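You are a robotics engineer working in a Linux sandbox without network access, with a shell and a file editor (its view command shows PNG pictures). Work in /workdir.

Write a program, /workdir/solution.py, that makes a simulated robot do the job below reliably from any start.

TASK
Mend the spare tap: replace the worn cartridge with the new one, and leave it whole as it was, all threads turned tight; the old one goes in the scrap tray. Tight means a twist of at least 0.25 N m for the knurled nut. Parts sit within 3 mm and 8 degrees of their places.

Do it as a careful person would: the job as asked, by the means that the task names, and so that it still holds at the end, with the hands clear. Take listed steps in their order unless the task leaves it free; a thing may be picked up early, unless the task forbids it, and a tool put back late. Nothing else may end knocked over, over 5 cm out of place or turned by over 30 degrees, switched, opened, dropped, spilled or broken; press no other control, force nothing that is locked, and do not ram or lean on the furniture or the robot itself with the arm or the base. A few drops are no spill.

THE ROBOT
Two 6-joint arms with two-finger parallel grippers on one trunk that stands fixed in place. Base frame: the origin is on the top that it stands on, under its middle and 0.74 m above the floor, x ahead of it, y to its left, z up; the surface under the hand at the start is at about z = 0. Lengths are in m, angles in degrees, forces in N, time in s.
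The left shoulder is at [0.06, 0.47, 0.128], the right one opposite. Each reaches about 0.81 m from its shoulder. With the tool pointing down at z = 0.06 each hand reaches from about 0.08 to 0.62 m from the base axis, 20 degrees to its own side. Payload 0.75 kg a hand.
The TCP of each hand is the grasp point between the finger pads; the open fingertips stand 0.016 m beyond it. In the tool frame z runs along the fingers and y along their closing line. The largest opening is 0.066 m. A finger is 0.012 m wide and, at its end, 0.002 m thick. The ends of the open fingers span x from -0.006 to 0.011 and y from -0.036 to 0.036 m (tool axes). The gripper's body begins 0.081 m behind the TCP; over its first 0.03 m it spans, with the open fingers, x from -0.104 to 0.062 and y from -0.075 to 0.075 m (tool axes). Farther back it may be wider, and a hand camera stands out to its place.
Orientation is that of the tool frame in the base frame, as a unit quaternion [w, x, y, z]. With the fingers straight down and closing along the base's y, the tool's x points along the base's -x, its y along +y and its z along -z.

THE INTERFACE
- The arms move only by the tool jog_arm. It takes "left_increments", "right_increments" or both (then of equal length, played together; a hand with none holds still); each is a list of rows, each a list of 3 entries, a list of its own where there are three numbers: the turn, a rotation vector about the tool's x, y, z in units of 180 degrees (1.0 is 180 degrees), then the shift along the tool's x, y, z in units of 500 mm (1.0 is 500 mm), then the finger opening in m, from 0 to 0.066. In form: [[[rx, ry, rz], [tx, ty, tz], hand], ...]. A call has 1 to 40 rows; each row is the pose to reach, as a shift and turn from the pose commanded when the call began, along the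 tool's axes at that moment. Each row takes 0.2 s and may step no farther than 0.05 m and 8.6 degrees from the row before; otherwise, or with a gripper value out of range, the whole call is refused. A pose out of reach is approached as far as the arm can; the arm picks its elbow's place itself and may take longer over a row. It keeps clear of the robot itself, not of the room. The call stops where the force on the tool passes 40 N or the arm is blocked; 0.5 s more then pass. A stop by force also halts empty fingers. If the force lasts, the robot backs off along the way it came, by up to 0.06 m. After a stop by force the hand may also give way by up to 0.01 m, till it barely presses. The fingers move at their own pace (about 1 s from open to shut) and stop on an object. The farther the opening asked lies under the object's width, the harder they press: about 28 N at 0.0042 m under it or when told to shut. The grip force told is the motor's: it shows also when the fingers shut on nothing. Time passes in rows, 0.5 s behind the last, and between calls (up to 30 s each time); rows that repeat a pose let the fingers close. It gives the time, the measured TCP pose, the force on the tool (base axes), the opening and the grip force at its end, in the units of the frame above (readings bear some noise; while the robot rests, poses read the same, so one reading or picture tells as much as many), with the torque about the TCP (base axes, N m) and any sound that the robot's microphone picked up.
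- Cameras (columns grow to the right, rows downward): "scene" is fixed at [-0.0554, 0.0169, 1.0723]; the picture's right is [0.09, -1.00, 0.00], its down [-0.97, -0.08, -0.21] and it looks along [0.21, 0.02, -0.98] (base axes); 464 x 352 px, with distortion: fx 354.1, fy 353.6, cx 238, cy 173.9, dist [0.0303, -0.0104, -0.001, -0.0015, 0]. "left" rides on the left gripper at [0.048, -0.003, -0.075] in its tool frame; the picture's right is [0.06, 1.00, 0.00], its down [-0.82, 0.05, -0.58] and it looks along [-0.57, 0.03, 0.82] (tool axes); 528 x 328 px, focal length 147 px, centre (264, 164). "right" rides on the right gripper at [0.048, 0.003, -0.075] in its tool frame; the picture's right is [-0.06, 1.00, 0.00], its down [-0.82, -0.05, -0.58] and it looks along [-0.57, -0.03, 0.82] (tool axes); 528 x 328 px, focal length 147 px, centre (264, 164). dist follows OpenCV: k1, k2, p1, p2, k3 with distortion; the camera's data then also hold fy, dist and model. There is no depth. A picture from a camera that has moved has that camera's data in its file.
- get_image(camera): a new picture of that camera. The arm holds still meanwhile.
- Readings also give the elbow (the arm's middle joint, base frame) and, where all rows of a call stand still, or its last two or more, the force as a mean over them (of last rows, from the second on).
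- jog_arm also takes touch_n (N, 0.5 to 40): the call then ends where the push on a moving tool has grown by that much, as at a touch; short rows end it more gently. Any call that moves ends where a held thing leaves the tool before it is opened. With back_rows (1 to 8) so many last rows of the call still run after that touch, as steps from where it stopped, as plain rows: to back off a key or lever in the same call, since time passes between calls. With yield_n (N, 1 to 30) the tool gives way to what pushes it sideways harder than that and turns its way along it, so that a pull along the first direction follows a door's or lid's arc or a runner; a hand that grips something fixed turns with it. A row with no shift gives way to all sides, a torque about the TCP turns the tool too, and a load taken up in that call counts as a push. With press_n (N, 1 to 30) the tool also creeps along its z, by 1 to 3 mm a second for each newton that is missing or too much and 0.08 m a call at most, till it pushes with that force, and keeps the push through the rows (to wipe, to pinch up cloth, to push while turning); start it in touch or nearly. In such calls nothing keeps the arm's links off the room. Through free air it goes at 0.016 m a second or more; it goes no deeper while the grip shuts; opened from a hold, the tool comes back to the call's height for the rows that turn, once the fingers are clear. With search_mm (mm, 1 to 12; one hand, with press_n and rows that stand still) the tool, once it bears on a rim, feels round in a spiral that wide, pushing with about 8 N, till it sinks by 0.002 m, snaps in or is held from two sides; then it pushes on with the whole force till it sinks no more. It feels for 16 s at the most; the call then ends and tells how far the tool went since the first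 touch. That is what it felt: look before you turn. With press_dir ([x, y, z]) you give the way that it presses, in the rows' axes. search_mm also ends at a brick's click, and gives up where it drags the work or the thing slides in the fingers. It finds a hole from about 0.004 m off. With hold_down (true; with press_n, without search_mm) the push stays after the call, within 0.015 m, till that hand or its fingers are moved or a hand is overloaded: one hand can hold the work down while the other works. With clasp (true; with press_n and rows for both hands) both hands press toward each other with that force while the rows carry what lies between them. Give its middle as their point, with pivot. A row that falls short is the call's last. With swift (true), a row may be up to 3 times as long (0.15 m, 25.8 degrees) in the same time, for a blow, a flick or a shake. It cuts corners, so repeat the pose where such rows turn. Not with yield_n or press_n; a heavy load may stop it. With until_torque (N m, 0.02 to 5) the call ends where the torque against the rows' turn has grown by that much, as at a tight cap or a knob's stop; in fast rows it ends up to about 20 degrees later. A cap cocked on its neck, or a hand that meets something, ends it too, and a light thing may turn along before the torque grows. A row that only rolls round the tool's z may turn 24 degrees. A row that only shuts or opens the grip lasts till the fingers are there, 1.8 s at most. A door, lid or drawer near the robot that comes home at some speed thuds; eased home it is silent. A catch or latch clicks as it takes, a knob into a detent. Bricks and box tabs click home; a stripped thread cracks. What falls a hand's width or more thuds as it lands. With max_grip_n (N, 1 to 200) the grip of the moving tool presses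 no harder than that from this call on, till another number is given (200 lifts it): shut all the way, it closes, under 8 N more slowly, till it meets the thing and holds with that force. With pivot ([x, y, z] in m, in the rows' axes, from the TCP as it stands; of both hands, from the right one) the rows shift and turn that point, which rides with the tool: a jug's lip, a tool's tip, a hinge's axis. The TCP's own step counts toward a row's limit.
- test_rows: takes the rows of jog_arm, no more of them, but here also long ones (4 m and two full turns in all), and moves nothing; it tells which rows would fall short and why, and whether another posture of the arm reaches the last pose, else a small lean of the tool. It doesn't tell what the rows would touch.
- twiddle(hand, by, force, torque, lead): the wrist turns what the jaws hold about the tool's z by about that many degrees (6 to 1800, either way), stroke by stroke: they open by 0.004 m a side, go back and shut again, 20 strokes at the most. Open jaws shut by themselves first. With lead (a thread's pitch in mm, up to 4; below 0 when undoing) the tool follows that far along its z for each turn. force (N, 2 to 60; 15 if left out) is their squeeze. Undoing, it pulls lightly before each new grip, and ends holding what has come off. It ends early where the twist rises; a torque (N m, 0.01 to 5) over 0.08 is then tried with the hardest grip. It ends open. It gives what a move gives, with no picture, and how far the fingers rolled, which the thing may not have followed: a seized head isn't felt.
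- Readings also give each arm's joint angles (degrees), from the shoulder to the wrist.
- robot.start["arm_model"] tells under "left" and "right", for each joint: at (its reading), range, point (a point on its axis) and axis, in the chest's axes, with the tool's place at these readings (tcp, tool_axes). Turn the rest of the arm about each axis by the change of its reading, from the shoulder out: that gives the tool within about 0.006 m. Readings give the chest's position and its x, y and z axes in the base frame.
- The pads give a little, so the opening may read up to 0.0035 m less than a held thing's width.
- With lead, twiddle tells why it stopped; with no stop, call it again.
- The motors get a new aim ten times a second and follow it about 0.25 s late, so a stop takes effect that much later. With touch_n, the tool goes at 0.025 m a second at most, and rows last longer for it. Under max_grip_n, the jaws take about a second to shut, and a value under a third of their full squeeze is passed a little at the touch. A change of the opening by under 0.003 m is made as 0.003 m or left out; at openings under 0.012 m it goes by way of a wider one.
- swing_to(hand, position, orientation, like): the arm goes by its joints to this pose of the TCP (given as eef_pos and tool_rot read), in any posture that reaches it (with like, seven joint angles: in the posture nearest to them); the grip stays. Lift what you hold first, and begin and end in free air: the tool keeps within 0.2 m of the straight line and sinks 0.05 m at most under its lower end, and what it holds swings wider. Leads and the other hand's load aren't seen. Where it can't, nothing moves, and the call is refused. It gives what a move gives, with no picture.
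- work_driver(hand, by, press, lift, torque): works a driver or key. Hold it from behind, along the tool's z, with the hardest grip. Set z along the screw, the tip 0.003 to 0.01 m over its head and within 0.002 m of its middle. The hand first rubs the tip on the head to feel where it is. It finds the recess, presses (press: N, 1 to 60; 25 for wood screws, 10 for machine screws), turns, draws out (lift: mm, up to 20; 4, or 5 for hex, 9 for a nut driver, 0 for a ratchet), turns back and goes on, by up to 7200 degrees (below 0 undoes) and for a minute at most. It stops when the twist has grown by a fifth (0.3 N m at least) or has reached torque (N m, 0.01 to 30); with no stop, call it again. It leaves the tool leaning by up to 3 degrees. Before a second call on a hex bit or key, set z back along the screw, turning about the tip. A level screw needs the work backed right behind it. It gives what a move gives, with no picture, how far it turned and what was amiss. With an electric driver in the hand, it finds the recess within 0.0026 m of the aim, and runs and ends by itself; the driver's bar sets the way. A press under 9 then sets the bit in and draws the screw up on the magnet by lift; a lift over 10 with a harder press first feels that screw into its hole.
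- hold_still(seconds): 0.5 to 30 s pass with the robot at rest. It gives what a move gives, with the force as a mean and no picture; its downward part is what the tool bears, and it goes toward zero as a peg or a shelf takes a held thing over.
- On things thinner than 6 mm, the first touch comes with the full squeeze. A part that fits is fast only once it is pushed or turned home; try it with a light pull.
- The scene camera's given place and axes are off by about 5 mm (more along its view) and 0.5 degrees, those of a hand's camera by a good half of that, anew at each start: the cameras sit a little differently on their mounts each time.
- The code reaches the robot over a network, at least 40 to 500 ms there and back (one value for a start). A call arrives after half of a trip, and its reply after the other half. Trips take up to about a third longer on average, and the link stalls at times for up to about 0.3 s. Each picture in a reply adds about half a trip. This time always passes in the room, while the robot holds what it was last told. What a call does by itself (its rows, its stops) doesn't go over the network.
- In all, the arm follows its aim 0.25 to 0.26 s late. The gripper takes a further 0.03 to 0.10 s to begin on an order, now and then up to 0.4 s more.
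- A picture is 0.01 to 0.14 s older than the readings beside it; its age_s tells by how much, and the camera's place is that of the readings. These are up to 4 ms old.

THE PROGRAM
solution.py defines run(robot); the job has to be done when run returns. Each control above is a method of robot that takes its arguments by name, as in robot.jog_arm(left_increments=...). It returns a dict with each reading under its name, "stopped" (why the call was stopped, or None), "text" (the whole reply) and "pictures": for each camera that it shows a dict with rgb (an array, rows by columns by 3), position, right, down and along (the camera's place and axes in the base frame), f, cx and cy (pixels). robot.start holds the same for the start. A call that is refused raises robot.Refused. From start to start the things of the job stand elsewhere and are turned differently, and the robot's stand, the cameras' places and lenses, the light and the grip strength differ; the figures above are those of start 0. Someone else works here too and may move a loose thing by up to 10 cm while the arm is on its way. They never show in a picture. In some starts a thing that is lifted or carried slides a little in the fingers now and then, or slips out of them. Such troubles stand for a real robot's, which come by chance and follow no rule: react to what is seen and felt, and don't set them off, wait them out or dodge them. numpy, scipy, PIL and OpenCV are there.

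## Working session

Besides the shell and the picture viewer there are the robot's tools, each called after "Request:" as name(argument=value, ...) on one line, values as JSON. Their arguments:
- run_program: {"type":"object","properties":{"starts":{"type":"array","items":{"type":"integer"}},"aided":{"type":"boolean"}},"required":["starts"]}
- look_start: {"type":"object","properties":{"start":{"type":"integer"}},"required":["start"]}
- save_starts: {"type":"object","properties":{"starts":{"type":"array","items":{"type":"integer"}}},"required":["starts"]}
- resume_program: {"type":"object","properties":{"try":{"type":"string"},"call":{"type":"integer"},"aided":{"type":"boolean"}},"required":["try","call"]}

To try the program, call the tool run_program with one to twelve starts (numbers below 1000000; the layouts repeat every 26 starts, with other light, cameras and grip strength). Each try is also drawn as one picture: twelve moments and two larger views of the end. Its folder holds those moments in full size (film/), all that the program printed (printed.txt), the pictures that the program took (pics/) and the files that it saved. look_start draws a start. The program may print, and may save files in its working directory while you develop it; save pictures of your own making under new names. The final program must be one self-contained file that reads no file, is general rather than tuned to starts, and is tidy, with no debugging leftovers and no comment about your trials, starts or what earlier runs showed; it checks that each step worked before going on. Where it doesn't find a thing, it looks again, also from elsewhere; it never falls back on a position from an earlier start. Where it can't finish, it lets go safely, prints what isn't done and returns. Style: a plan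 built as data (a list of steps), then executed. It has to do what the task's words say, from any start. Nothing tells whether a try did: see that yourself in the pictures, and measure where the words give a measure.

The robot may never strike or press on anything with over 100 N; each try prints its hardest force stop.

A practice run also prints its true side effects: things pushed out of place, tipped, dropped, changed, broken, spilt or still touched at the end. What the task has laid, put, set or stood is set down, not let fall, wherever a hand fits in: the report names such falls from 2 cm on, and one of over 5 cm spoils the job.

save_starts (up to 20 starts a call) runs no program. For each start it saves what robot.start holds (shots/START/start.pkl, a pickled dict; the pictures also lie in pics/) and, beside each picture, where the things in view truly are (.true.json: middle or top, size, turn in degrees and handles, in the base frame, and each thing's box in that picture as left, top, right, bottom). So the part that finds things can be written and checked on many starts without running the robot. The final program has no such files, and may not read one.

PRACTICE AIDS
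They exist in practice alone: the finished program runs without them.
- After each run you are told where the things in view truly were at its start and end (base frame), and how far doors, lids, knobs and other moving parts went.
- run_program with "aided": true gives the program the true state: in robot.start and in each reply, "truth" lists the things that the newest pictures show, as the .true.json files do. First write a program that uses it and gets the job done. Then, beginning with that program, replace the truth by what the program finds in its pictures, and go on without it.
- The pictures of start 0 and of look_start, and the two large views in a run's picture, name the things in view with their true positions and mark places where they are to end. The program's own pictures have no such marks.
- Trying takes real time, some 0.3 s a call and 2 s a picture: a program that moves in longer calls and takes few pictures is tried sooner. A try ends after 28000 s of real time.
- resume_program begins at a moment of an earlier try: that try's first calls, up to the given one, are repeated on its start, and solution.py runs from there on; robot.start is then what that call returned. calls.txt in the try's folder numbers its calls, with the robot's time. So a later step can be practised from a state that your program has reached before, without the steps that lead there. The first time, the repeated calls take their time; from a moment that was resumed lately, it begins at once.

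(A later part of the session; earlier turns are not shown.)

Request:
run_program(starts=[26,27,28,29,30,31,38,41,45,46,49,40], aided=true)

```text
start 26: the program ran to its end; ended at 9 s after 8 calls; force stops 0; side effects: none; picture: runs/018_start26/film.png
truly, at the start (base frame, m): spare tap middle [0.225, -0.034, 0.067], turned -106.0 degrees; new cartridge middle [0.124, 0.138, 0.041], turned -79.0 degrees; mixer handle middle [0.224, -0.034, 0.177], turned -106.0 degrees; dome cover middle [0.254, -0.043, 0.139], turned -106.0 degrees; scrap tray top [0.131, -0.227, 0.004], turned -89.0 degrees; scrap tray middle [0.131, -0.227, 0.013], turned -89.0 degrees; leaflet middle [0.457, 0.027, 0.133], turned -86.0 degrees; napkin middle [0.372, -0.533, 0.027], its own corners [[0.411, -0.531, 0.006], [0.45, -0.594, 0.025], [0.287, -0.662, 0.007], [0.294, -0.414, 0.044]], 36% lying open; parts tray middle [0.158, 0.206, 0.006], turned -79.0 degrees
truly, at the end (base frame, m): spare tap middle [0.225, -0.034, 0.067], turned -106.0 degrees; new cartridge middle [0.124, 0.138, 0.041], turned -79.0 degrees; mixer handle middle [0.224, -0.034, 0.177], turned -106.0 degrees; dome cover middle [0.254, -0.043, 0.139], turned -106.0 degrees; scrap tray top [0.131, -0.227, 0.004], turned -89.0 degrees; parts tray middle [0.158, 0.206, 0.006], turned -79.0 degrees; scrap tray middle [0.131, -0.227, 0.013], turned -89.0 degrees; leaflet middle [0.457, 0.027, 0.133], turned -86.0 degrees; napkin middle [0.372, -0.533, 0.027], its own corners [[0.411, -0.531, 0.006], [0.45, -0.594, 0.025], [0.287, -0.662, 0.007], [0.294, -0.414, 0.044]], 36% lying open; linen basket middle [0.37, -0.555, 0.033], turned -90.0 degrees
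e': [0.37, -0.555, 0.033], 'size': [0.23, 0.32, 0.065], 'yaw': -90.0, 'tilt': 0, 'foot_top_z': [0.0, 0.065]}], 'pictures': {}}
{'stopped': None, 'text': "left hand would fall short: row 1 (row 1: the arm would meet the robot's body; short by 0.011 m and 0.0 degrees; no clear posture reaches the last pose from here; it does with the tool turned by [-15.0, 0.0, 2.0] degrees about the base axes)", 'left hand would fall short': "row 1 (row 1: the arm would meet the robot's body; short by 0.011 m and 0.0 degrees; no clear posture reaches the last pose from here; it does with the tool turned by [-15.0, 0.0, 2.0] degrees about the base axes)", 'truth': [{'name': 'spare tap', 'centre': [0.225, -0.034, 0.067], 'size': [0.15, 0.179, 0.133], 'yaw': -106.0, 'tilt': 0, 'foot_top_z': [0.0, 0.133]}, {'name': 'new cartridge', 'centre': [0.124, 0.138, 0.041], 'size': [0.03, 0.032, 0.074], 'yaw': -79.0, 'tilt': 0, 'foot_top_z': [0.004, 0.078]}, {'name': 'mixer handle', 'centre': [0.224, -0.034, 0.177], 'size': [0.038, 0.099, 0.024], 'yaw': -106.0, 'tilt': 3, 'foot_top_z': [0.162, 0.191]}, {'name': 'dome cover', 'centre': [0.254, -0.043, 0.139], 'size': [0.053, 0.053, 0.047], 'yaw': -106.0, 'tilt': 0, 'foot_top_z': [0.115, 0.162]}, {'name': 'scrap tray', 'top': [0.131, -0.227, 0.004], 'size': [0.104, 0.124], 'yaw': -89.0}, {'name': 'parts tray', 'centre': [0.158, 0.206, 0.006], 'size': [0.2, 0.17, 0.012], 'yaw': -79.0, 'tilt': 0, 'foot_top_z': [0.0, 0.012]}, {'name': 'scrap tray', 'centre': [0.131, -0.227, 0.013], 'size': [0.11, 0.13, 0.025], 'yaw': -89.0, 'tilt': 0, 'foot_top_z': [0.0, 0.025]}, {'name': 'leaflet', 'centre': [0.457, 0.027, 0.133], 'size': [0.42, 0.193, 0.265], 'yaw': -86.0, 'tilt': 0, 'foot_top_z': [0.0, 0.265]}, {'name': 'napkin', 'centre': [0.372, -0.533, 0.027], 'corners':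 [[0.253, -0.475, 0.031], [0.288, -0.664, 0.02], [0.45, -0.594, 0.025], [0.407, -0.446, 0.052]], 'top_z': 0.068, 'own_corners': [[0.411, -0.531, 0.006], [0.45, -0.594, 0.025], [0.287, -0.662, 0.007], [0.294, -0.414, 0.044]], 'lies_open': 0.36}, {'name': 'linen basket', 'centre': [0.37, -0.555, 0.033], 'size': [0.23, 0.32, 0.065], 'yaw': -90.0, 'tilt': 0, 'foot_top_z': [0.0, 0.065]}], 'pictures': {}}
  #7 8s l [222.6 295.6 241.1] yaw -50.2 lean [7.7 6.1] F [1.2, -2.1, 1.7] Tz -0.04 w 66.1 g 0.0 
  #8 look
(array([[-0.6,  0.8,  0.1,  0.2],
       [ 0.8,  0.6, -0.1,  0.3],
       [-0.2, -0.0, -1.0,  0.1],
       [ 0.0,  0.0,  0.0,  1.0]]), array([ 0.0,  0.2,  0.0,  0.3, -0.0,  0.0, -0.0]))

start 27: the program ran to its end; ended at 7 s after 8 calls; force stops 0; side effects: none; picture: runs/018_start27/film.png
truly, at the start (base frame, m): spare tap middle [0.207, -0.062, 0.067], turned -105.0 degrees; new cartridge middle [0.128, 0.138, 0.041], turned -76.0 degrees; mixer handle middle [0.205, -0.062, 0.177], turned -105.0 degrees; dome cover middle [0.235, -0.07, 0.139], turned -105.0 degrees; scrap tray top [0.175, -0.256, 0.004], turned -83.0 degrees; scrap tray middle [0.175, -0.256, 0.013], turned -83.0 degrees; napkin middle [0.373, -0.583, 0.027], its own corners [[0.411, -0.581, 0.006], [0.45, -0.644, 0.025], [0.287, -0.712, 0.007], [0.294, -0.464, 0.044]], 36% lying open; linen basket middle [0.37, -0.605, 0.033], turned -90.0 degrees; leaflet middle [0.449, -0.065, 0.133], turned -85.0 degrees
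truly, at the end (base frame, m): spare tap middle [0.207, -0.062, 0.067], turned -105.0 degrees; new cartridge middle [0.128, 0.138, 0.041], turned -76.0 degrees; mixer handle middle [0.205, -0.062, 0.177], turned -105.0 degrees; dome cover middle [0.235, -0.07, 0.139], turned -105.0 degrees; scrap tray top [0.175, -0.256, 0.004], turned -83.0 degrees; parts tray middle [0.159, 0.207, 0.006], turned -76.0 degrees; scrap tray middle [0.175, -0.256, 0.013], turned -83.0 degrees; leaflet middle [0.449, -0.065, 0.133], turned -85.0 degrees
: -105.0, 'tilt': 0, 'foot_top_z': [0.115, 0.162]}, {'name': 'scrap tray', 'top': [0.175, -0.256, 0.004], 'size': [0.104, 0.124], 'yaw': -83.0}, {'name': 'scrap tray', 'centre': [0.175, -0.256, 0.013], 'size': [0.11, 0.13, 0.025], 'yaw': -83.0, 'tilt': 0, 'foot_top_z': [0.0, 0.025]}, {'name': 'parts tray', 'centre': [0.159, 0.207, 0.006], 'size': [0.2, 0.17, 0.012], 'yaw': -76.0, 'tilt': 0, 'foot_top_z': [0.0, 0.012]}, {'name': 'leaflet', 'centre': [0.449, -0.065, 0.133], 'size': [0.42, 0.193, 0.265], 'yaw': -85.0, 'tilt': 0, 'foot_top_z': [0.0, 0.265]}], 'pictures': {}}
{'stopped': None, 'text': "left hand would fall short: row 1 (row 1: the arm would meet the robot's body; short by 0.011 m and 0.0 degrees; no clear posture reaches the last pose from here; it does with the tool turned by [-15.0, 0.0, 2.0] degrees about the base axes)", 'left hand would fall short': "row 1 (row 1: the arm would meet the robot's body; short by 0.011 m and 0.0 degrees; no clear posture reaches the last pose from here; it does with the tool turned by [-15.0, 0.0, 2.0] degrees about the base axes)", 'truth': [{'name': 'spare tap', 'centre': [0.207, -0.062, 0.067], 'size': [0.15, 0.179, 0.133], 'yaw': -105.0, 'tilt': 0, 'foot_top_z': [0.0, 0.133]}, {'name': 'new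 cartridge', 'centre': [0.128, 0.138, 0.041], 'size': [0.03, 0.032, 0.074], 'yaw': -76.0, 'tilt': 0, 'foot_top_z': [0.004, 0.078]}, {'name': 'mixer handle', 'centre': [0.205, -0.062, 0.177], 'size': [0.038, 0.099, 0.024], 'yaw': -105.0, 'tilt': 3, 'foot_top_z': [0.162, 0.191]}, {'name': 'dome cover', 'centre': [0.235, -0.07, 0.139], 'size': [0.053, 0.053, 0.047], 'yaw': -105.0, 'tilt': 0, 'foot_top_z': [0.115, 0.162]}, {'name': 'scrap tray', 'top': [0.175, -0.256, 0.004], 'size': [0.104, 0.124], 'yaw': -83.0}, {'name': 'scrap tray', 'centre': [0.175, -0.256, 0.013], 'size': [0.11, 0.13, 0.025], 'yaw': -83.0, 'tilt': 0, 'foot_top_z': [0.0, 0.025]}, {'name': 'parts tray', 'centre': [0.159, 0.207, 0.006], 'size': [0.2, 0.17, 0.012], 'yaw': -76.0, 'tilt': 0, 'foot_top_z': [0.0, 0.012]}, {'name': 'leaflet', 'centre': [0.449, -0.065, 0.133], 'size': [0.42, 0.193, 0.265], 'yaw': -85.0, 'tilt': 0, 'foot_top_z': [0.0, 0.265]}], 'pictures': {}}
  #7 7s l [222.3 296.5 241.4] yaw -49.5 lean [7.4 6.2] F [1.1, -1.7, 2.3] Tz 0.0 w 66.0 g 0.1 
  #8 look
(array([[-0.6,  0.8,  0.1,  0.2],
       [ 0.7,  0.6, -0.1,  0.3],
       [-0.2, -0.0, -1.0,  0.1],
       [ 0.0,  0.0,  0.0,  1.0]]), array([ 0.0,  0.2,  0.0,  0.3, -0.0,  0.0, -0.0]))

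start 28: the program ran to its end; ended at 6 s after 8 calls; force stops 0; side effects: none; picture: runs/018_start28/film.png
truly, at the start (base frame, m): spare tap middle [0.164, 0.009, 0.067], turned -89.0 degrees; new cartridge middle [0.077, 0.242, 0.041], turned -112.0 degrees; mixer handle middle [0.163, 0.009, 0.177], turned -89.0 degrees; dome cover middle [0.194, 0.01, 0.139], turned -89.0 degrees; scrap tray top [0.123, -0.176, 0.004], turned -91.0 degrees; leaflet middle [0.454, 0.023, 0.133], turned -88.0 degrees; scrap tray middle [0.123, -0.176, 0.013], turned -91.0 degrees; parts tray middle [0.142, 0.28, 0.006], turned -112.0 degrees
truly, at the end (base frame, m): spare tap middle [0.164, 0.009, 0.067], turned -89.0 degrees; new cartridge middle [0.077, 0.242, 0.041], turned -112.0 degrees; mixer handle middle [0.163, 0.009, 0.177], turned -89.0 degrees; dome cover middle [0.194, 0.01, 0.139], turned -89.0 degrees; scrap tray top [0.123, -0.176, 0.004], turned -91.0 degrees; parts tray middle [0.142, 0.28, 0.006], turned -112.0 degrees; scrap tray middle [0.123, -0.176, 0.013], turned -91.0 degrees; napkin middle [0.373, -0.483, 0.027], its own corners [[0.411, -0.481, 0.006], [0.45, -0.544, 0.025], [0.287, -0.612, 0.007], [0.294, -0.364, 0.044]], 36% lying open; leaflet middle [0.454, 0.023, 0.133], turned -88.0 degrees; linen basket middle [0.37, -0.505, 0.033], turned -90.0 degrees
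.454, 0.023, 0.133], 'size': [0.42, 0.193, 0.265], 'yaw': -88.0, 'tilt': 0, 'foot_top_z': [0.0, 0.265]}, {'name': 'napkin', 'centre': [0.373, -0.483, 0.027], 'corners': [[0.253, -0.425, 0.031], [0.288, -0.614, 0.02], [0.45, -0.544, 0.025], [0.407, -0.395, 0.052]], 'top_z': 0.068, 'own_corners': [[0.411, -0.481, 0.006], [0.45, -0.544, 0.025], [0.287, -0.612, 0.007], [0.294, -0.364, 0.044]], 'lies_open': 0.36}, {'name': 'linen basket', 'centre': [0.37, -0.505, 0.033], 'size': [0.23, 0.32, 0.065], 'yaw': -90.0, 'tilt': 0, 'foot_top_z': [0.0, 0.065]}], 'pictures': {}}
{'stopped': None, 'text': 'every row is in reach', 'every row is in reach': '', 'truth': [{'name': 'spare tap', 'centre': [0.164, 0.009, 0.067], 'size': [0.15, 0.179, 0.133], 'yaw': -89.0, 'tilt': 0, 'foot_top_z': [0.0, 0.133]}, {'name': 'new cartridge', 'centre': [0.077, 0.242, 0.041], 'size': [0.03, 0.032, 0.074], 'yaw': -112.0, 'tilt': 0, 'foot_top_z': [0.004, 0.078]}, {'name': 'mixer handle', 'centre': [0.163, 0.009, 0.177], 'size': [0.038, 0.099, 0.024], 'yaw': -89.0, 'tilt': 3, 'foot_top_z': [0.162, 0.191]}, {'name': 'dome cover', 'centre': [0.194, 0.01, 0.139], 'size': [0.053, 0.053, 0.047], 'yaw': -89.0, 'tilt': 0, 'foot_top_z': [0.115, 0.162]}, {'name': 'scrap tray', 'top': [0.123, -0.176, 0.004], 'size': [0.104, 0.124], 'yaw': -91.0}, {'name': 'parts tray', 'centre': [0.142, 0.28, 0.006], 'size': [0.2, 0.17, 0.012], 'yaw': -112.0, 'tilt': 0, 'foot_top_z': [0.0, 0.012]}, {'name': 'scrap tray', 'centre': [0.123, -0.176, 0.013], 'size': [0.11, 0.13, 0.025], 'yaw': -91.0, 'tilt': 0, 'foot_top_z': [0.0, 0.025]}, {'name': 'leaflet', 'centre': [0.454, 0.023, 0.133], 'size': [0.42, 0.193, 0.265], 'yaw': -88.0, 'tilt': 0, 'foot_top_z': [0.0, 0.265]}, {'name': 'napkin', 'centre': [0.373, -0.483, 0.027], 'corners':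 [[0.253, -0.425, 0.031], [0.288, -0.614, 0.02], [0.45, -0.544, 0.025], [0.407, -0.395, 0.052]], 'top_z': 0.068, 'own_corners': [[0.411, -0.481, 0.006], [0.45, -0.544, 0.025], [0.287, -0.612, 0.007], [0.294, -0.364, 0.044]], 'lies_open': 0.36}, {'name': 'linen basket', 'centre': [0.37, -0.505, 0.033], 'size': [0.23, 0.32, 0.065], 'yaw': -90.0, 'tilt': 0, 'foot_top_z': [0.0, 0.065]}], 'pictures': {}}
  #7 6s l [219.3 301.2 242.2] yaw -50.1 lean [7.9 6.6] F [2.1, -2.0, 1.8] Tz -0.01 w 65.9 g 0.0 
  #8 look
(array([[-0.6,  0.8,  0.1,  0.2],
       [ 0.8,  0.6, -0.1,  0.3],
       [-0.2,  0.0, -1.0,  0.1],
       [ 0.0,  0.0,  0.0,  1.0]]), array([ 0.0,  0.2,  0.0,  0.3, -0.0,  0.0,  0.0]))

start 29: the program ran to its end; ended at 7 s after 8 calls; force stops 0; side effects: none; picture: runs/018_start29/film.png
truly, at the start (base frame, m): spare tap middle [0.2, -0.023, 0.067], turned -71.0 degrees; new cartridge middle [0.101, 0.158, 0.041], turned -96.0 degrees; mixer handle middle [0.199, -0.023, 0.177], turned -71.0 degrees; dome cover middle [0.228, -0.013, 0.139], turned -71.0 degrees; scrap tray top [0.139, -0.219, 0.004], turned -101.0 degrees; leaflet middle [0.444, -0.019, 0.133], turned -91.0 degrees; scrap tray middle [0.139, -0.219, 0.013], turned -101.0 degrees; parts tray middle [0.153, 0.213, 0.006], turned -96.0 degrees
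truly, at the end (base frame, m): spare tap middle [0.2, -0.023, 0.067], turned -71.0 degrees; new cartridge middle [0.101, 0.158, 0.041], turned -96.0 degrees; mixer handle middle [0.199, -0.023, 0.177], turned -71.0 degrees; dome cover middle [0.228, -0.013, 0.139], turned -71.0 degrees; scrap tray top [0.139, -0.219, 0.004], turned -101.0 degrees; parts tray middle [0.153, 0.213, 0.006], turned -96.0 degrees; scrap tray middle [0.139, -0.219, 0.013], turned -101.0 degrees; leaflet middle [0.444, -0.019, 0.133], turned -91.0 degrees; napkin middle [0.372, -0.533, 0.027], its own corners [[0.411, -0.531, 0.006], [0.45, -0.594, 0.025], [0.287, -0.662, 0.007], [0.294, -0.414, 0.044]], 36% lying open; linen basket middle [0.37, -0.555, 0.033], turned -90.0 degrees
ntre': [0.37, -0.555, 0.033], 'size': [0.23, 0.32, 0.065], 'yaw': -90.0, 'tilt': 0, 'foot_top_z': [0.0, 0.065]}], 'pictures': {}}
{'stopped': None, 'text': "left hand would fall short: row 1 (row 1: the arm would meet the robot's body; short by 0.011 m and 0.0 degrees; no clear posture reaches the last pose from here; it does with the tool turned by [-15.0, 0.0, 2.0] degrees about the base axes)", 'left hand would fall short': "row 1 (row 1: the arm would meet the robot's body; short by 0.011 m and 0.0 degrees; no clear posture reaches the last pose from here; it does with the tool turned by [-15.0, 0.0, 2.0] degrees about the base axes)", 'truth': [{'name': 'spare tap', 'centre': [0.2, -0.023, 0.067], 'size': [0.15, 0.179, 0.133], 'yaw': -71.0, 'tilt': 0, 'foot_top_z': [0.0, 0.133]}, {'name': 'new cartridge', 'centre': [0.101, 0.158, 0.041], 'size': [0.03, 0.032, 0.074], 'yaw': -96.0, 'tilt': 0, 'foot_top_z': [0.004, 0.078]}, {'name': 'mixer handle', 'centre': [0.199, -0.023, 0.177], 'size': [0.038, 0.099, 0.024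], 'yaw': -71.0, 'tilt': 3, 'foot_top_z': [0.162, 0.191]}, {'name': 'dome cover', 'centre': [0.228, -0.013, 0.139], 'size': [0.053, 0.053, 0.047], 'yaw': -71.0, 'tilt': 0, 'foot_top_z': [0.115, 0.162]}, {'name': 'scrap tray', 'top': [0.139, -0.219, 0.004], 'size': [0.104, 0.124], 'yaw': -101.0}, {'name': 'parts tray', 'centre': [0.153, 0.213, 0.006], 'size': [0.2, 0.17, 0.012], 'yaw': -96.0, 'tilt': 0, 'foot_top_z': [0.0, 0.012]}, {'name': 'scrap tray', 'centre': [0.139, -0.219, 0.013], 'size': [0.11, 0.13, 0.025], 'yaw': -101.0, 'tilt': 0, 'foot_top_z': [0.0, 0.025]}, {'name': 'leaflet', 'centre': [0.444, -0.019, 0.133], 'size': [0.42, 0.193, 0.265], 'yaw': -91.0, 'tilt': 0, 'foot_top_z': [0.0, 0.265]}, {'name': 'napkin', 'centre': [0.372, -0.533, 0.027], 'corners': [[0.253, -0.475, 0.031], [0.288, -0.664, 0.02], [0.45, -0.594, 0.025], [0.407, -0.446, 0.052]], 'top_z': 0.068, 'own_corners': [[0.411, -0.531, 0.006], [0.45, -0.594, 0.025], [0.287, -0.662, 0.007], [0.294, -0.414, 0.044]], 'lies_open': 0.36}, {'name': 'linen basket', 'centre': [0.37, -0.555, 0.033], 'size': [0.23, 0.32, 0.065], 'yaw': -90.0, 'tilt': 0, 'foot_top_z': [0.0, 0.065]}], 'pictures': {}}
  #7 7s l [220.3 296.3 239.2] yaw -49.5 lean [7.6 6.5] F [1.1, -2.5, 1.7] Tz 0.05 w 66.0 g 0.1 
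  #8 look
(array([[-0.6,  0.8,  0.1,  0.2],
       [ 0.7,  0.7, -0.1,  0.3],
       [-0.2, -0.0, -1.0,  0.1],
       [ 0.0,  0.0,  0.0,  1.0]]), array([ 0.0,  0.2,  0.0,  0.3, -0.0,  0.0, -0.0]))

start 30: the program ran to its end; ended at 6 s after 8 calls; force stops 0; side effects: none; picture: runs/018_start30/film.png
truly, at the start (base frame, m): spare tap middle [0.209, -0.002, 0.067], turned -54.0 degrees; new cartridge middle [0.14, 0.179, 0.041], turned -84.0 degrees; mixer handle middle [0.208, -0.003, 0.177], turned -54.0 degrees; dome cover middle [0.233, 0.015, 0.139], turned -54.0 degrees; scrap tray top [0.122, -0.23, 0.004], turned -83.0 degrees; leaflet middle [0.456, -0.025, 0.133], turned -87.0 degrees; parts tray middle [0.179, 0.244, 0.006], turned -84.0 degrees; scrap tray middle [0.122, -0.23, 0.013], turned -83.0 degrees
truly, at the end (base frame, m): spare tap middle [0.209, -0.002, 0.067], turned -54.0 degrees; new cartridge middle [0.14, 0.179, 0.041], turned -84.0 degrees; mixer handle middle [0.208, -0.003, 0.177], turned -54.0 degrees; dome cover middle [0.233, 0.015, 0.139], turned -54.0 degrees; scrap tray top [0.122, -0.23, 0.004], turned -83.0 degrees; parts tray middle [0.179, 0.244, 0.006], turned -84.0 degrees; scrap tray middle [0.122, -0.23, 0.013], turned -83.0 degrees; leaflet middle [0.456, -0.025, 0.133], turned -87.0 degrees; napkin middle [0.372, -0.533, 0.027], its own corners [[0.411, -0.531, 0.006], [0.45, -0.594, 0.025], [0.287, -0.662, 0.007], [0.294, -0.414, 0.044]], 36% lying open; linen basket middle [0.37, -0.555, 0.033], turned -90.0 degrees
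.456, -0.025, 0.133], 'size': [0.42, 0.193, 0.265], 'yaw': -87.0, 'tilt': 0, 'foot_top_z': [0.0, 0.265]}, {'name': 'napkin', 'centre': [0.372, -0.533, 0.027], 'corners': [[0.253, -0.475, 0.031], [0.288, -0.664, 0.02], [0.45, -0.594, 0.025], [0.407, -0.446, 0.052]], 'top_z': 0.068, 'own_corners': [[0.411, -0.531, 0.006], [0.45, -0.594, 0.025], [0.287, -0.662, 0.007], [0.294, -0.414, 0.044]], 'lies_open': 0.36}, {'name': 'linen basket', 'centre': [0.37, -0.555, 0.033], 'size': [0.23, 0.32, 0.065], 'yaw': -90.0, 'tilt': 0, 'foot_top_z': [0.0, 0.065]}], 'pictures': {}}
{'stopped': None, 'text': 'every row is in reach', 'every row is in reach': '', 'truth': [{'name': 'spare tap', 'centre': [0.209, -0.002, 0.067], 'size': [0.15, 0.179, 0.133], 'yaw': -54.0, 'tilt': 0, 'foot_top_z': [0.0, 0.133]}, {'name': 'new cartridge', 'centre': [0.14, 0.179, 0.041], 'size': [0.03, 0.032, 0.074], 'yaw': -84.0, 'tilt': 0, 'foot_top_z': [0.004, 0.078]}, {'name': 'mixer handle', 'centre': [0.208, -0.003, 0.177], 'size': [0.038, 0.099, 0.024], 'yaw': -54.0, 'tilt': 3, 'foot_top_z': [0.162, 0.191]}, {'name': 'dome cover', 'centre': [0.233, 0.015, 0.139], 'size': [0.053, 0.053, 0.047], 'yaw': -54.0, 'tilt': 0, 'foot_top_z': [0.115, 0.162]}, {'name': 'scrap tray', 'top': [0.122, -0.23, 0.004], 'size': [0.104, 0.124], 'yaw': -83.0}, {'name': 'parts tray', 'centre': [0.179, 0.244, 0.006], 'size': [0.2, 0.17, 0.012], 'yaw': -84.0, 'tilt': 0, 'foot_top_z': [0.0, 0.012]}, {'name': 'scrap tray', 'centre': [0.122, -0.23, 0.013], 'size': [0.11, 0.13, 0.025], 'yaw': -83.0, 'tilt': 0, 'foot_top_z': [0.0, 0.025]}, {'name': 'leaflet', 'centre': [0.456, -0.025, 0.133], 'size': [0.42, 0.193, 0.265], 'yaw': -87.0, 'tilt': 0, 'foot_top_z': [0.0, 0.265]}, {'name': 'napkin', 'centre': [0.372, -0.533, 0.027], 'corners':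 [[0.253, -0.475, 0.031], [0.288, -0.664, 0.02], [0.45, -0.594, 0.025], [0.407, -0.446, 0.052]], 'top_z': 0.068, 'own_corners': [[0.411, -0.531, 0.006], [0.45, -0.594, 0.025], [0.287, -0.662, 0.007], [0.294, -0.414, 0.044]], 'lies_open': 0.36}, {'name': 'linen basket', 'centre': [0.37, -0.555, 0.033], 'size': [0.23, 0.32, 0.065], 'yaw': -90.0, 'tilt': 0, 'foot_top_z': [0.0, 0.065]}], 'pictures': {}}
  #7 6s l [219.7 300.4 241.8] yaw -50.0 lean [7.9 6.2] F [1.5, -1.6, 1.8] Tz 0.02 w 65.9 g 0.0 
  #8 look
(array([[-0.6,  0.8,  0.1,  0.2],
       [ 0.8,  0.6, -0.1,  0.3],
       [-0.2, -0.0, -1.0,  0.1],
       [ 0.0,  0.0,  0.0,  1.0]]), array([ 0.0,  0.2,  0.0,  0.3, -0.0,  0.0, -0.0]))

start 31: the program ran to its end; ended at 8 s after 8 calls; force stops 0; side effects: none; picture: runs/018_start31/film.png
truly, at the start (base frame, m): spare tap middle [0.201, 0.019, 0.067], turned -80.0 degrees; new cartridge middle [0.105, 0.187, 0.041], turned -99.0 degrees; mixer handle middle [0.2, 0.019, 0.177], turned -80.0 degrees; dome cover middle [0.23, 0.025, 0.139], turned -80.0 degrees; scrap tray top [0.123, -0.229, 0.004], turned -100.0 degrees; leaflet middle [0.429, 0.024, 0.133], turned -93.0 degrees; parts tray middle [0.16, 0.239, 0.006], turned -99.0 degrees; scrap tray middle [0.123, -0.229, 0.013], turned -100.0 degrees
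truly, at the end (base frame, m): spare tap middle [0.201, 0.019, 0.067], turned -80.0 degrees; new cartridge middle [0.105, 0.187, 0.041], turned -99.0 degrees; mixer handle middle [0.2, 0.019, 0.177], turned -80.0 degrees; dome cover middle [0.23, 0.025, 0.139], turned -80.0 degrees; scrap tray top [0.123, -0.229, 0.004], turned -100.0 degrees; parts tray middle [0.16, 0.239, 0.006], turned -99.0 degrees; scrap tray middle [0.123, -0.229, 0.013], turned -100.0 degrees; leaflet middle [0.429, 0.024, 0.133], turned -93.0 degrees; napkin middle [0.373, -0.533, 0.027], its own corners [[0.411, -0.531, 0.006], [0.45, -0.594, 0.025], [0.287, -0.662, 0.007], [0.294, -0.414, 0.044]], 36% lying open; linen basket middle [0.37, -0.555, 0.033], turned -90.0 degrees
: [0.429, 0.024, 0.133], 'size': [0.42, 0.193, 0.265], 'yaw': -93.0, 'tilt': 0, 'foot_top_z': [0.0, 0.265]}, {'name': 'napkin', 'centre': [0.373, -0.533, 0.027], 'corners': [[0.253, -0.475, 0.031], [0.288, -0.664, 0.02], [0.45, -0.594, 0.025], [0.407, -0.445, 0.052]], 'top_z': 0.068, 'own_corners': [[0.411, -0.531, 0.006], [0.45, -0.594, 0.025], [0.287, -0.662, 0.007], [0.294, -0.414, 0.044]], 'lies_open': 0.36}, {'name': 'linen basket', 'centre': [0.37, -0.555, 0.033], 'size': [0.23, 0.32, 0.065], 'yaw': -90.0, 'tilt': 0, 'foot_top_z': [0.0, 0.065]}], 'pictures': {}}
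{'stopped': None, 'text': 'every row is in reach', 'every row is in reach': '', 'truth': [{'name': 'spare tap', 'centre': [0.201, 0.019, 0.067], 'size': [0.15, 0.179, 0.133], 'yaw': -80.0, 'tilt': 0, 'foot_top_z': [0.0, 0.133]}, {'name': 'new cartridge', 'centre': [0.105, 0.187, 0.041], 'size': [0.03, 0.032, 0.074], 'yaw': -99.0, 'tilt': 0, 'foot_top_z': [0.004, 0.078]}, {'name': 'mixer handle', 'centre': [0.2, 0.019, 0.177], 'size': [0.038, 0.099, 0.024], 'yaw': -80.0, 'tilt': 3, 'foot_top_z': [0.162, 0.191]}, {'name': 'dome cover', 'centre': [0.23, 0.025, 0.139], 'size': [0.053, 0.053, 0.047], 'yaw': -80.0, 'tilt': 0, 'foot_top_z': [0.115, 0.162]}, {'name': 'scrap tray', 'top': [0.123, -0.229, 0.004], 'size': [0.104, 0.124], 'yaw': -100.0}, {'name': 'parts tray', 'centre': [0.16, 0.239, 0.006], 'size': [0.2, 0.17, 0.012], 'yaw': -99.0, 'tilt': 0, 'foot_top_z': [0.0, 0.012]}, {'name': 'scrap tray', 'centre': [0.123, -0.229, 0.013], 'size': [0.11, 0.13, 0.025], 'yaw': -100.0, 'tilt': 0, 'foot_top_z': [0.0, 0.025]}, {'name': 'leaflet', 'centre': [0.429, 0.024, 0.133], 'size': [0.42, 0.193, 0.265], 'yaw': -93.0, 'tilt': 0, 'foot_top_z': [0.0, 0.265]}, {'name': 'napkin', 'centre': [0.373, -0.533, 0.027], 'corners': [[0.253, -0.475, 0.031], [0.288, -0.664, 0.02], [0.45, -0.594, 0.025], [0.407, -0.445, 0.052]], 'top_z': 0.068, 'own_corners': [[0.411, -0.531, 0.006], [0.45, -0.594, 0.025], [0.287, -0.662, 0.007], [0.294, -0.414, 0.044]], 'lies_open': 0.36}, {'name': 'linen basket', 'centre': [0.37, -0.555, 0.033], 'size': [0.23, 0.32, 0.065], 'yaw': -90.0, 'tilt': 0, 'foot_top_z': [0.0, 0.065]}], 'pictures': {}}
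  #7 7s l [219.6 300.0 242.5] yaw -49.5 lean [8.0 6.3] F [1.1, -2.0, 2.3] Tz 0.0 w 66.1 g 0.1 
  #8 look
(array([[-0.6,  0.8,  0.1,  0.2],
       [ 0.7,  0.6, -0.1,  0.3],
       [-0.2, -0.0, -1.0,  0.1],
       [ 0.0,  0.0,  0.0,  1.0]]), array([ 0.0,  0.2,  0.0,  0.3, -0.0,  0.0,  0.0]))

start 38: the program ran to its end; ended at 7 s after 8 calls; force stops 0; side effects: none; picture: runs/018_start38/film.png
truly, at the start (base frame, m): spare tap middle [0.142, -0.124, 0.067], turned -92.0 degrees; new cartridge middle [0.094, 0.108, 0.041], turned -105.0 degrees; mixer handle middle [0.141, -0.124, 0.177], turned -92.0 degrees; dome cover middle [0.172, -0.126, 0.139], turned -92.0 degrees; scrap tray top [0.174, -0.319, 0.004], turned -100.0 degrees; scrap tray middle [0.174, -0.319, 0.013], turned -100.0 degrees; leaflet middle [0.457, -0.089, 0.133], turned -92.0 degrees; napkin middle [0.373, -0.633, 0.027], its own corners [[0.411, -0.631, 0.006], [0.45, -0.694, 0.025], [0.287, -0.762, 0.007], [0.294, -0.514, 0.044]], 36% lying open
truly, at the end (base frame, m): spare tap middle [0.142, -0.124, 0.067], turned -92.0 degrees; new cartridge middle [0.094, 0.108, 0.041], turned -105.0 degrees; mixer handle middle [0.141, -0.124, 0.177], turned -92.0 degrees; dome cover middle [0.172, -0.126, 0.139], turned -92.0 degrees; scrap tray top [0.174, -0.319, 0.004], turned -100.0 degrees; parts tray middle [0.154, 0.154, 0.006], turned -105.0 degrees; scrap tray middle [0.174, -0.319, 0.013], turned -100.0 degrees; leaflet middle [0.457, -0.089, 0.133], turned -92.0 degrees
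0.0, 'tilt': 0, 'foot_top_z': [0.0, 0.025]}, {'name': 'parts tray', 'centre': [0.154, 0.154, 0.006], 'size': [0.2, 0.17, 0.012], 'yaw': -105.0, 'tilt': 0, 'foot_top_z': [0.0, 0.012]}, {'name': 'leaflet', 'centre': [0.457, -0.089, 0.133], 'size': [0.42, 0.193, 0.265], 'yaw': -92.0, 'tilt': 0, 'foot_top_z': [0.0, 0.265]}], 'pictures': {}}
{'stopped': None, 'text': "left hand would fall short: row 1 (row 1: the arm would meet the robot's body; short by 0.009 m and 0.0 degrees; no clear posture reaches the last pose from here; it does with the tool turned by [-15.0, 0.0, 2.0] degrees about the base axes)", 'left hand would fall short': "row 1 (row 1: the arm would meet the robot's body; short by 0.009 m and 0.0 degrees; no clear posture reaches the last pose from here; it does with the tool turned by [-15.0, 0.0, 2.0] degrees about the base axes)", 'truth': [{'name': 'spare tap', 'centre': [0.142, -0.124, 0.067], 'size': [0.15, 0.179, 0.133], 'yaw': -92.0, 'tilt': 0, 'foot_top_z': [0.0, 0.133]}, {'name': 'new cartridge', 'centre': [0.094, 0.108, 0.041], 'size': [0.03, 0.032, 0.074], 'yaw': -105.0, 'tilt': 0, 'foot_top_z': [0.004, 0.078]}, {'name': 'mixer handle', 'centre': [0.141, -0.124, 0.177], 'size': [0.038, 0.099, 0.024], 'yaw': -92.0, 'tilt': 3, 'foot_top_z': [0.162, 0.191]}, {'name': 'dome cover', 'centre': [0.172, -0.126, 0.139], 'size': [0.053, 0.053, 0.047], 'yaw': -92.0, 'tilt': 0, 'foot_top_z': [0.115, 0.162]}, {'name': 'scrap tray', 'top': [0.174, -0.319, 0.004], 'size': [0.104, 0.124], 'yaw': -100.0}, {'name': 'scrap tray', 'centre': [0.174, -0.319, 0.013], 'size': [0.11, 0.13, 0.025], 'yaw': -100.0, 'tilt': 0, 'foot_top_z': [0.0, 0.025]}, {'name': 'parts tray', 'centre': [0.154, 0.154, 0.006], 'size': [0.2, 0.17, 0.012], 'yaw': -105.0, 'tilt': 0, 'foot_top_z':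 [0.0, 0.012]}, {'name': 'leaflet', 'centre': [0.457, -0.089, 0.133], 'size': [0.42, 0.193, 0.265], 'yaw': -92.0, 'tilt': 0, 'foot_top_z': [0.0, 0.265]}], 'pictures': {}}
  #7 7s l [220.3 276.9 248.5] yaw -35.3 lean [3.0 1.6] F [-1.5, 2.2, -3.2] Tz 0.01 w 65.9 g 0.0 ['the left upper arm leant on something, up to 39 N', 'hardest press of base, trunk or arm so far: 38 N', 'stopped in row 7 (left hand): the arm was blocked (upper arm on something outside); the commanded pose is now the measured one']
  #8 look
(array([[-0.8,  0.6,  0.0,  0.2],
       [ 0.6,  0.8, -0.1,  0.3],
       [-0.1, -0.0, -1.0,  0.1],
       [ 0.0,  0.0,  0.0,  1.0]]), array([ 0.0,  0.3,  0.0,  0.3, -0.0,  0.0,  0.0]))

start 41: the program ran to its end; ended at 8 s after 8 calls; force stops 0; side effects: none; picture: runs/018_start41/film.png
truly, at the start (base frame, m): spare tap middle [0.186, -0.061, 0.067], turned -112.0 degrees; new cartridge middle [0.065, 0.152, 0.041], turned -104.0 degrees; mixer handle middle [0.185, -0.061, 0.177], turned -112.0 degrees; dome cover middle [0.214, -0.072, 0.139], turned -112.0 degrees; scrap tray top [0.174, -0.286, 0.004], turned -95.0 degrees; napkin middle [0.372, -0.583, 0.027], its own corners [[0.411, -0.581, 0.006], [0.45, -0.644, 0.025], [0.287, -0.712, 0.007], [0.294, -0.464, 0.044]], 36% lying open; linen basket middle [0.37, -0.605, 0.033], turned -90.0 degrees; scrap tray middle [0.174, -0.286, 0.013], turned -95.0 degrees
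truly, at the end (base frame, m): spare tap middle [0.186, -0.061, 0.067], turned -112.0 degrees; new cartridge middle [0.065, 0.152, 0.041], turned -104.0 degrees; mixer handle middle [0.185, -0.061, 0.177], turned -112.0 degrees; dome cover middle [0.214, -0.072, 0.139], turned -112.0 degrees; scrap tray top [0.174, -0.286, 0.004], turned -95.0 degrees; parts tray middle [0.124, 0.199, 0.006], turned -104.0 degrees; scrap tray middle [0.174, -0.286, 0.013], turned -95.0 degrees; leaflet middle [0.44, -0.06, 0.133], turned -95.0 degrees
: -112.0, 'tilt': 0, 'foot_top_z': [0.115, 0.162]}, {'name': 'scrap tray', 'top': [0.174, -0.286, 0.004], 'size': [0.104, 0.124], 'yaw': -95.0}, {'name': 'scrap tray', 'centre': [0.174, -0.286, 0.013], 'size': [0.11, 0.13, 0.025], 'yaw': -95.0, 'tilt': 0, 'foot_top_z': [0.0, 0.025]}, {'name': 'parts tray', 'centre': [0.124, 0.199, 0.006], 'size': [0.2, 0.17, 0.012], 'yaw': -104.0, 'tilt': 0, 'foot_top_z': [0.0, 0.012]}, {'name': 'leaflet', 'centre': [0.44, -0.06, 0.133], 'size': [0.42, 0.193, 0.265], 'yaw': -95.0, 'tilt': 0, 'foot_top_z': [0.0, 0.265]}], 'pictures': {}}
{'stopped': None, 'text': "left hand would fall short: row 1 (row 1: the arm would meet the robot's body; short by 0.009 m and 0.0 degrees; no clear posture reaches the last pose from here; it does with the tool turned by [-15.0, 0.0, 2.0] degrees about the base axes)", 'left hand would fall short': "row 1 (row 1: the arm would meet the robot's body; short by 0.009 m and 0.0 degrees; no clear posture reaches the last pose from here; it does with the tool turned by [-15.0, 0.0, 2.0] degrees about the base axes)", 'truth': [{'name': 'spare tap', 'centre': [0.186, -0.061, 0.067], 'size': [0.15, 0.179, 0.133], 'yaw': -112.0, 'tilt': 0, 'foot_top_z': [0.0, 0.133]}, {'name': 'new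 cartridge', 'centre': [0.065, 0.152, 0.041], 'size': [0.03, 0.032, 0.074], 'yaw': -104.0, 'tilt': 0, 'foot_top_z': [0.004, 0.078]}, {'name': 'mixer handle', 'centre': [0.185, -0.061, 0.177], 'size': [0.038, 0.099, 0.024], 'yaw': -112.0, 'tilt': 3, 'foot_top_z': [0.162, 0.191]}, {'name': 'dome cover', 'centre': [0.214, -0.072, 0.139], 'size': [0.053, 0.053, 0.047], 'yaw': -112.0, 'tilt': 0, 'foot_top_z': [0.115, 0.162]}, {'name': 'scrap tray', 'top': [0.174, -0.286, 0.004], 'size': [0.104, 0.124], 'yaw': -95.0}, {'name': 'scrap tray', 'centre': [0.174, -0.286, 0.013], 'size': [0.11, 0.13, 0.025], 'yaw': -95.0, 'tilt': 0, 'foot_top_z': [0.0, 0.025]}, {'name': 'parts tray', 'centre': [0.124, 0.199, 0.006], 'size': [0.2, 0.17, 0.012], 'yaw': -104.0, 'tilt': 0, 'foot_top_z': [0.0, 0.012]}, {'name': 'leaflet', 'centre': [0.44, -0.06, 0.133], 'size': [0.42, 0.193, 0.265], 'yaw': -95.0, 'tilt': 0, 'foot_top_z': [0.0, 0.265]}], 'pictures': {}}
  #7 8s l [220.6 295.9 238.2] yaw -49.7 lean [7.7 6.5] F [1.6, -1.2, 1.4] Tz 0.0 w 66.0 g 0.0 
  #8 look
(array([[-0.6,  0.8,  0.1,  0.2],
       [ 0.8,  0.6, -0.1,  0.3],
       [-0.2, -0.0, -1.0,  0.1],
       [ 0.0,  0.0,  0.0,  1.0]]), array([ 0.0,  0.2,  0.0,  0.3, -0.0,  0.0, -0.0]))

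start 45: the program ran to its end; ended at 7 s after 8 calls; force stops 0; side effects: none; picture: runs/018_start45/film.png
truly, at the start (base frame, m): spare tap middle [0.155, -0.127, 0.067], turned -99.0 degrees; new cartridge middle [0.115, 0.088, 0.041], turned -94.0 degrees; mixer handle middle [0.154, -0.127, 0.177], turned -99.0 degrees; dome cover middle [0.184, -0.132, 0.139], turned -99.0 degrees; scrap tray top [0.136, -0.318, 0.004], turned -129.0 degrees; scrap tray middle [0.136, -0.318, 0.013], turned -129.0 degrees; napkin middle [0.373, -0.633, 0.027], its own corners [[0.411, -0.631, 0.006], [0.45, -0.694, 0.025], [0.287, -0.762, 0.007], [0.294, -0.514, 0.044]], 36% lying open; leaflet middle [0.444, -0.079, 0.133], turned -81.0 degrees
truly, at the end (base frame, m): spare tap middle [0.155, -0.127, 0.067], turned -99.0 degrees; new cartridge middle [0.115, 0.088, 0.041], turned -94.0 degrees; mixer handle middle [0.154, -0.127, 0.177], turned -99.0 degrees; dome cover middle [0.184, -0.132, 0.139], turned -99.0 degrees; scrap tray top [0.136, -0.318, 0.004], turned -129.0 degrees; parts tray middle [0.165, 0.145, 0.006], turned -94.0 degrees; scrap tray middle [0.136, -0.318, 0.013], turned -129.0 degrees; leaflet middle [0.444, -0.079, 0.133], turned -81.0 degrees
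94.0, 'tilt': 0, 'foot_top_z': [0.0, 0.012]}, {'name': 'scrap tray', 'centre': [0.136, -0.318, 0.013], 'size': [0.11, 0.13, 0.025], 'yaw': -129.0, 'tilt': 0, 'foot_top_z': [0.0, 0.025]}, {'name': 'leaflet', 'centre': [0.444, -0.079, 0.133], 'size': [0.42, 0.193, 0.265], 'yaw': -81.0, 'tilt': 0, 'foot_top_z': [0.0, 0.265]}], 'pictures': {}}
{'stopped': None, 'text': "left hand would fall short: row 1 (row 1: the arm would meet the robot's body; short by 0.011 m and 0.0 degrees; no clear posture reaches the last pose from here; it does with the tool turned by [-15.0, 0.0, 2.0] degrees about the base axes)", 'left hand would fall short': "row 1 (row 1: the arm would meet the robot's body; short by 0.011 m and 0.0 degrees; no clear posture reaches the last pose from here; it does with the tool turned by [-15.0, 0.0, 2.0] degrees about the base axes)", 'truth': [{'name': 'spare tap', 'centre': [0.155, -0.127, 0.067], 'size': [0.15, 0.179, 0.133], 'yaw': -99.0, 'tilt': 0, 'foot_top_z': [0.0, 0.133]}, {'name': 'new cartridge', 'centre': [0.115, 0.088, 0.041], 'size': [0.03, 0.032, 0.074], 'yaw': -94.0, 'tilt': 0, 'foot_top_z': [0.004, 0.078]}, {'name': 'mixer handle', 'centre': [0.154, -0.127, 0.177], 'size': [0.038, 0.099, 0.024], 'yaw': -99.0, 'tilt': 3, 'foot_top_z': [0.162, 0.191]}, {'name': 'dome cover', 'centre': [0.184, -0.132, 0.139], 'size': [0.053, 0.053, 0.047], 'yaw': -99.0, 'tilt': 0, 'foot_top_z': [0.115, 0.162]}, {'name': 'scrap tray', 'top': [0.136, -0.318, 0.004], 'size': [0.104, 0.124], 'yaw': -129.0}, {'name': 'parts tray', 'centre': [0.165, 0.145, 0.006], 'size': [0.2, 0.17, 0.012], 'yaw': -94.0, 'tilt': 0, 'foot_top_z': [0.0, 0.012]}, {'name': 'scrap tray', 'centre': [0.136, -0.318, 0.013], 'size': [0.11, 0.13, 0.025], 'yaw': -129.0, 'tilt': 0, 'foot_top_z':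 [0.0, 0.025]}, {'name': 'leaflet', 'centre': [0.444, -0.079, 0.133], 'size': [0.42, 0.193, 0.265], 'yaw': -81.0, 'tilt': 0, 'foot_top_z': [0.0, 0.265]}], 'pictures': {}}
  #7 7s l [220.5 280.7 246.2] yaw -36.6 lean [3.5 1.9] F [0.2, 0.4, -1.6] Tz 0.01 w 65.9 g 0.0 ['the left upper arm leant on something, up to 42 N', 'hardest press of base, trunk or arm so far: 41 N', 'stopped in row 7 (left hand): the arm was blocked (upper arm on something outside); the commanded pose is now the measured one']
  #8 look
(array([[-0.8,  0.6,  0.0,  0.2],
       [ 0.6,  0.8, -0.1,  0.3],
       [-0.1, -0.0, -1.0,  0.1],
       [ 0.0,  0.0,  0.0,  1.0]]), array([ 0.0,  0.2,  0.0,  0.3, -0.0,  0.0,  0.0]))

start 46: the program ran to its end; ended at 7 s after 8 calls; force stops 0; side effects: none; picture: runs/018_start46/film.png
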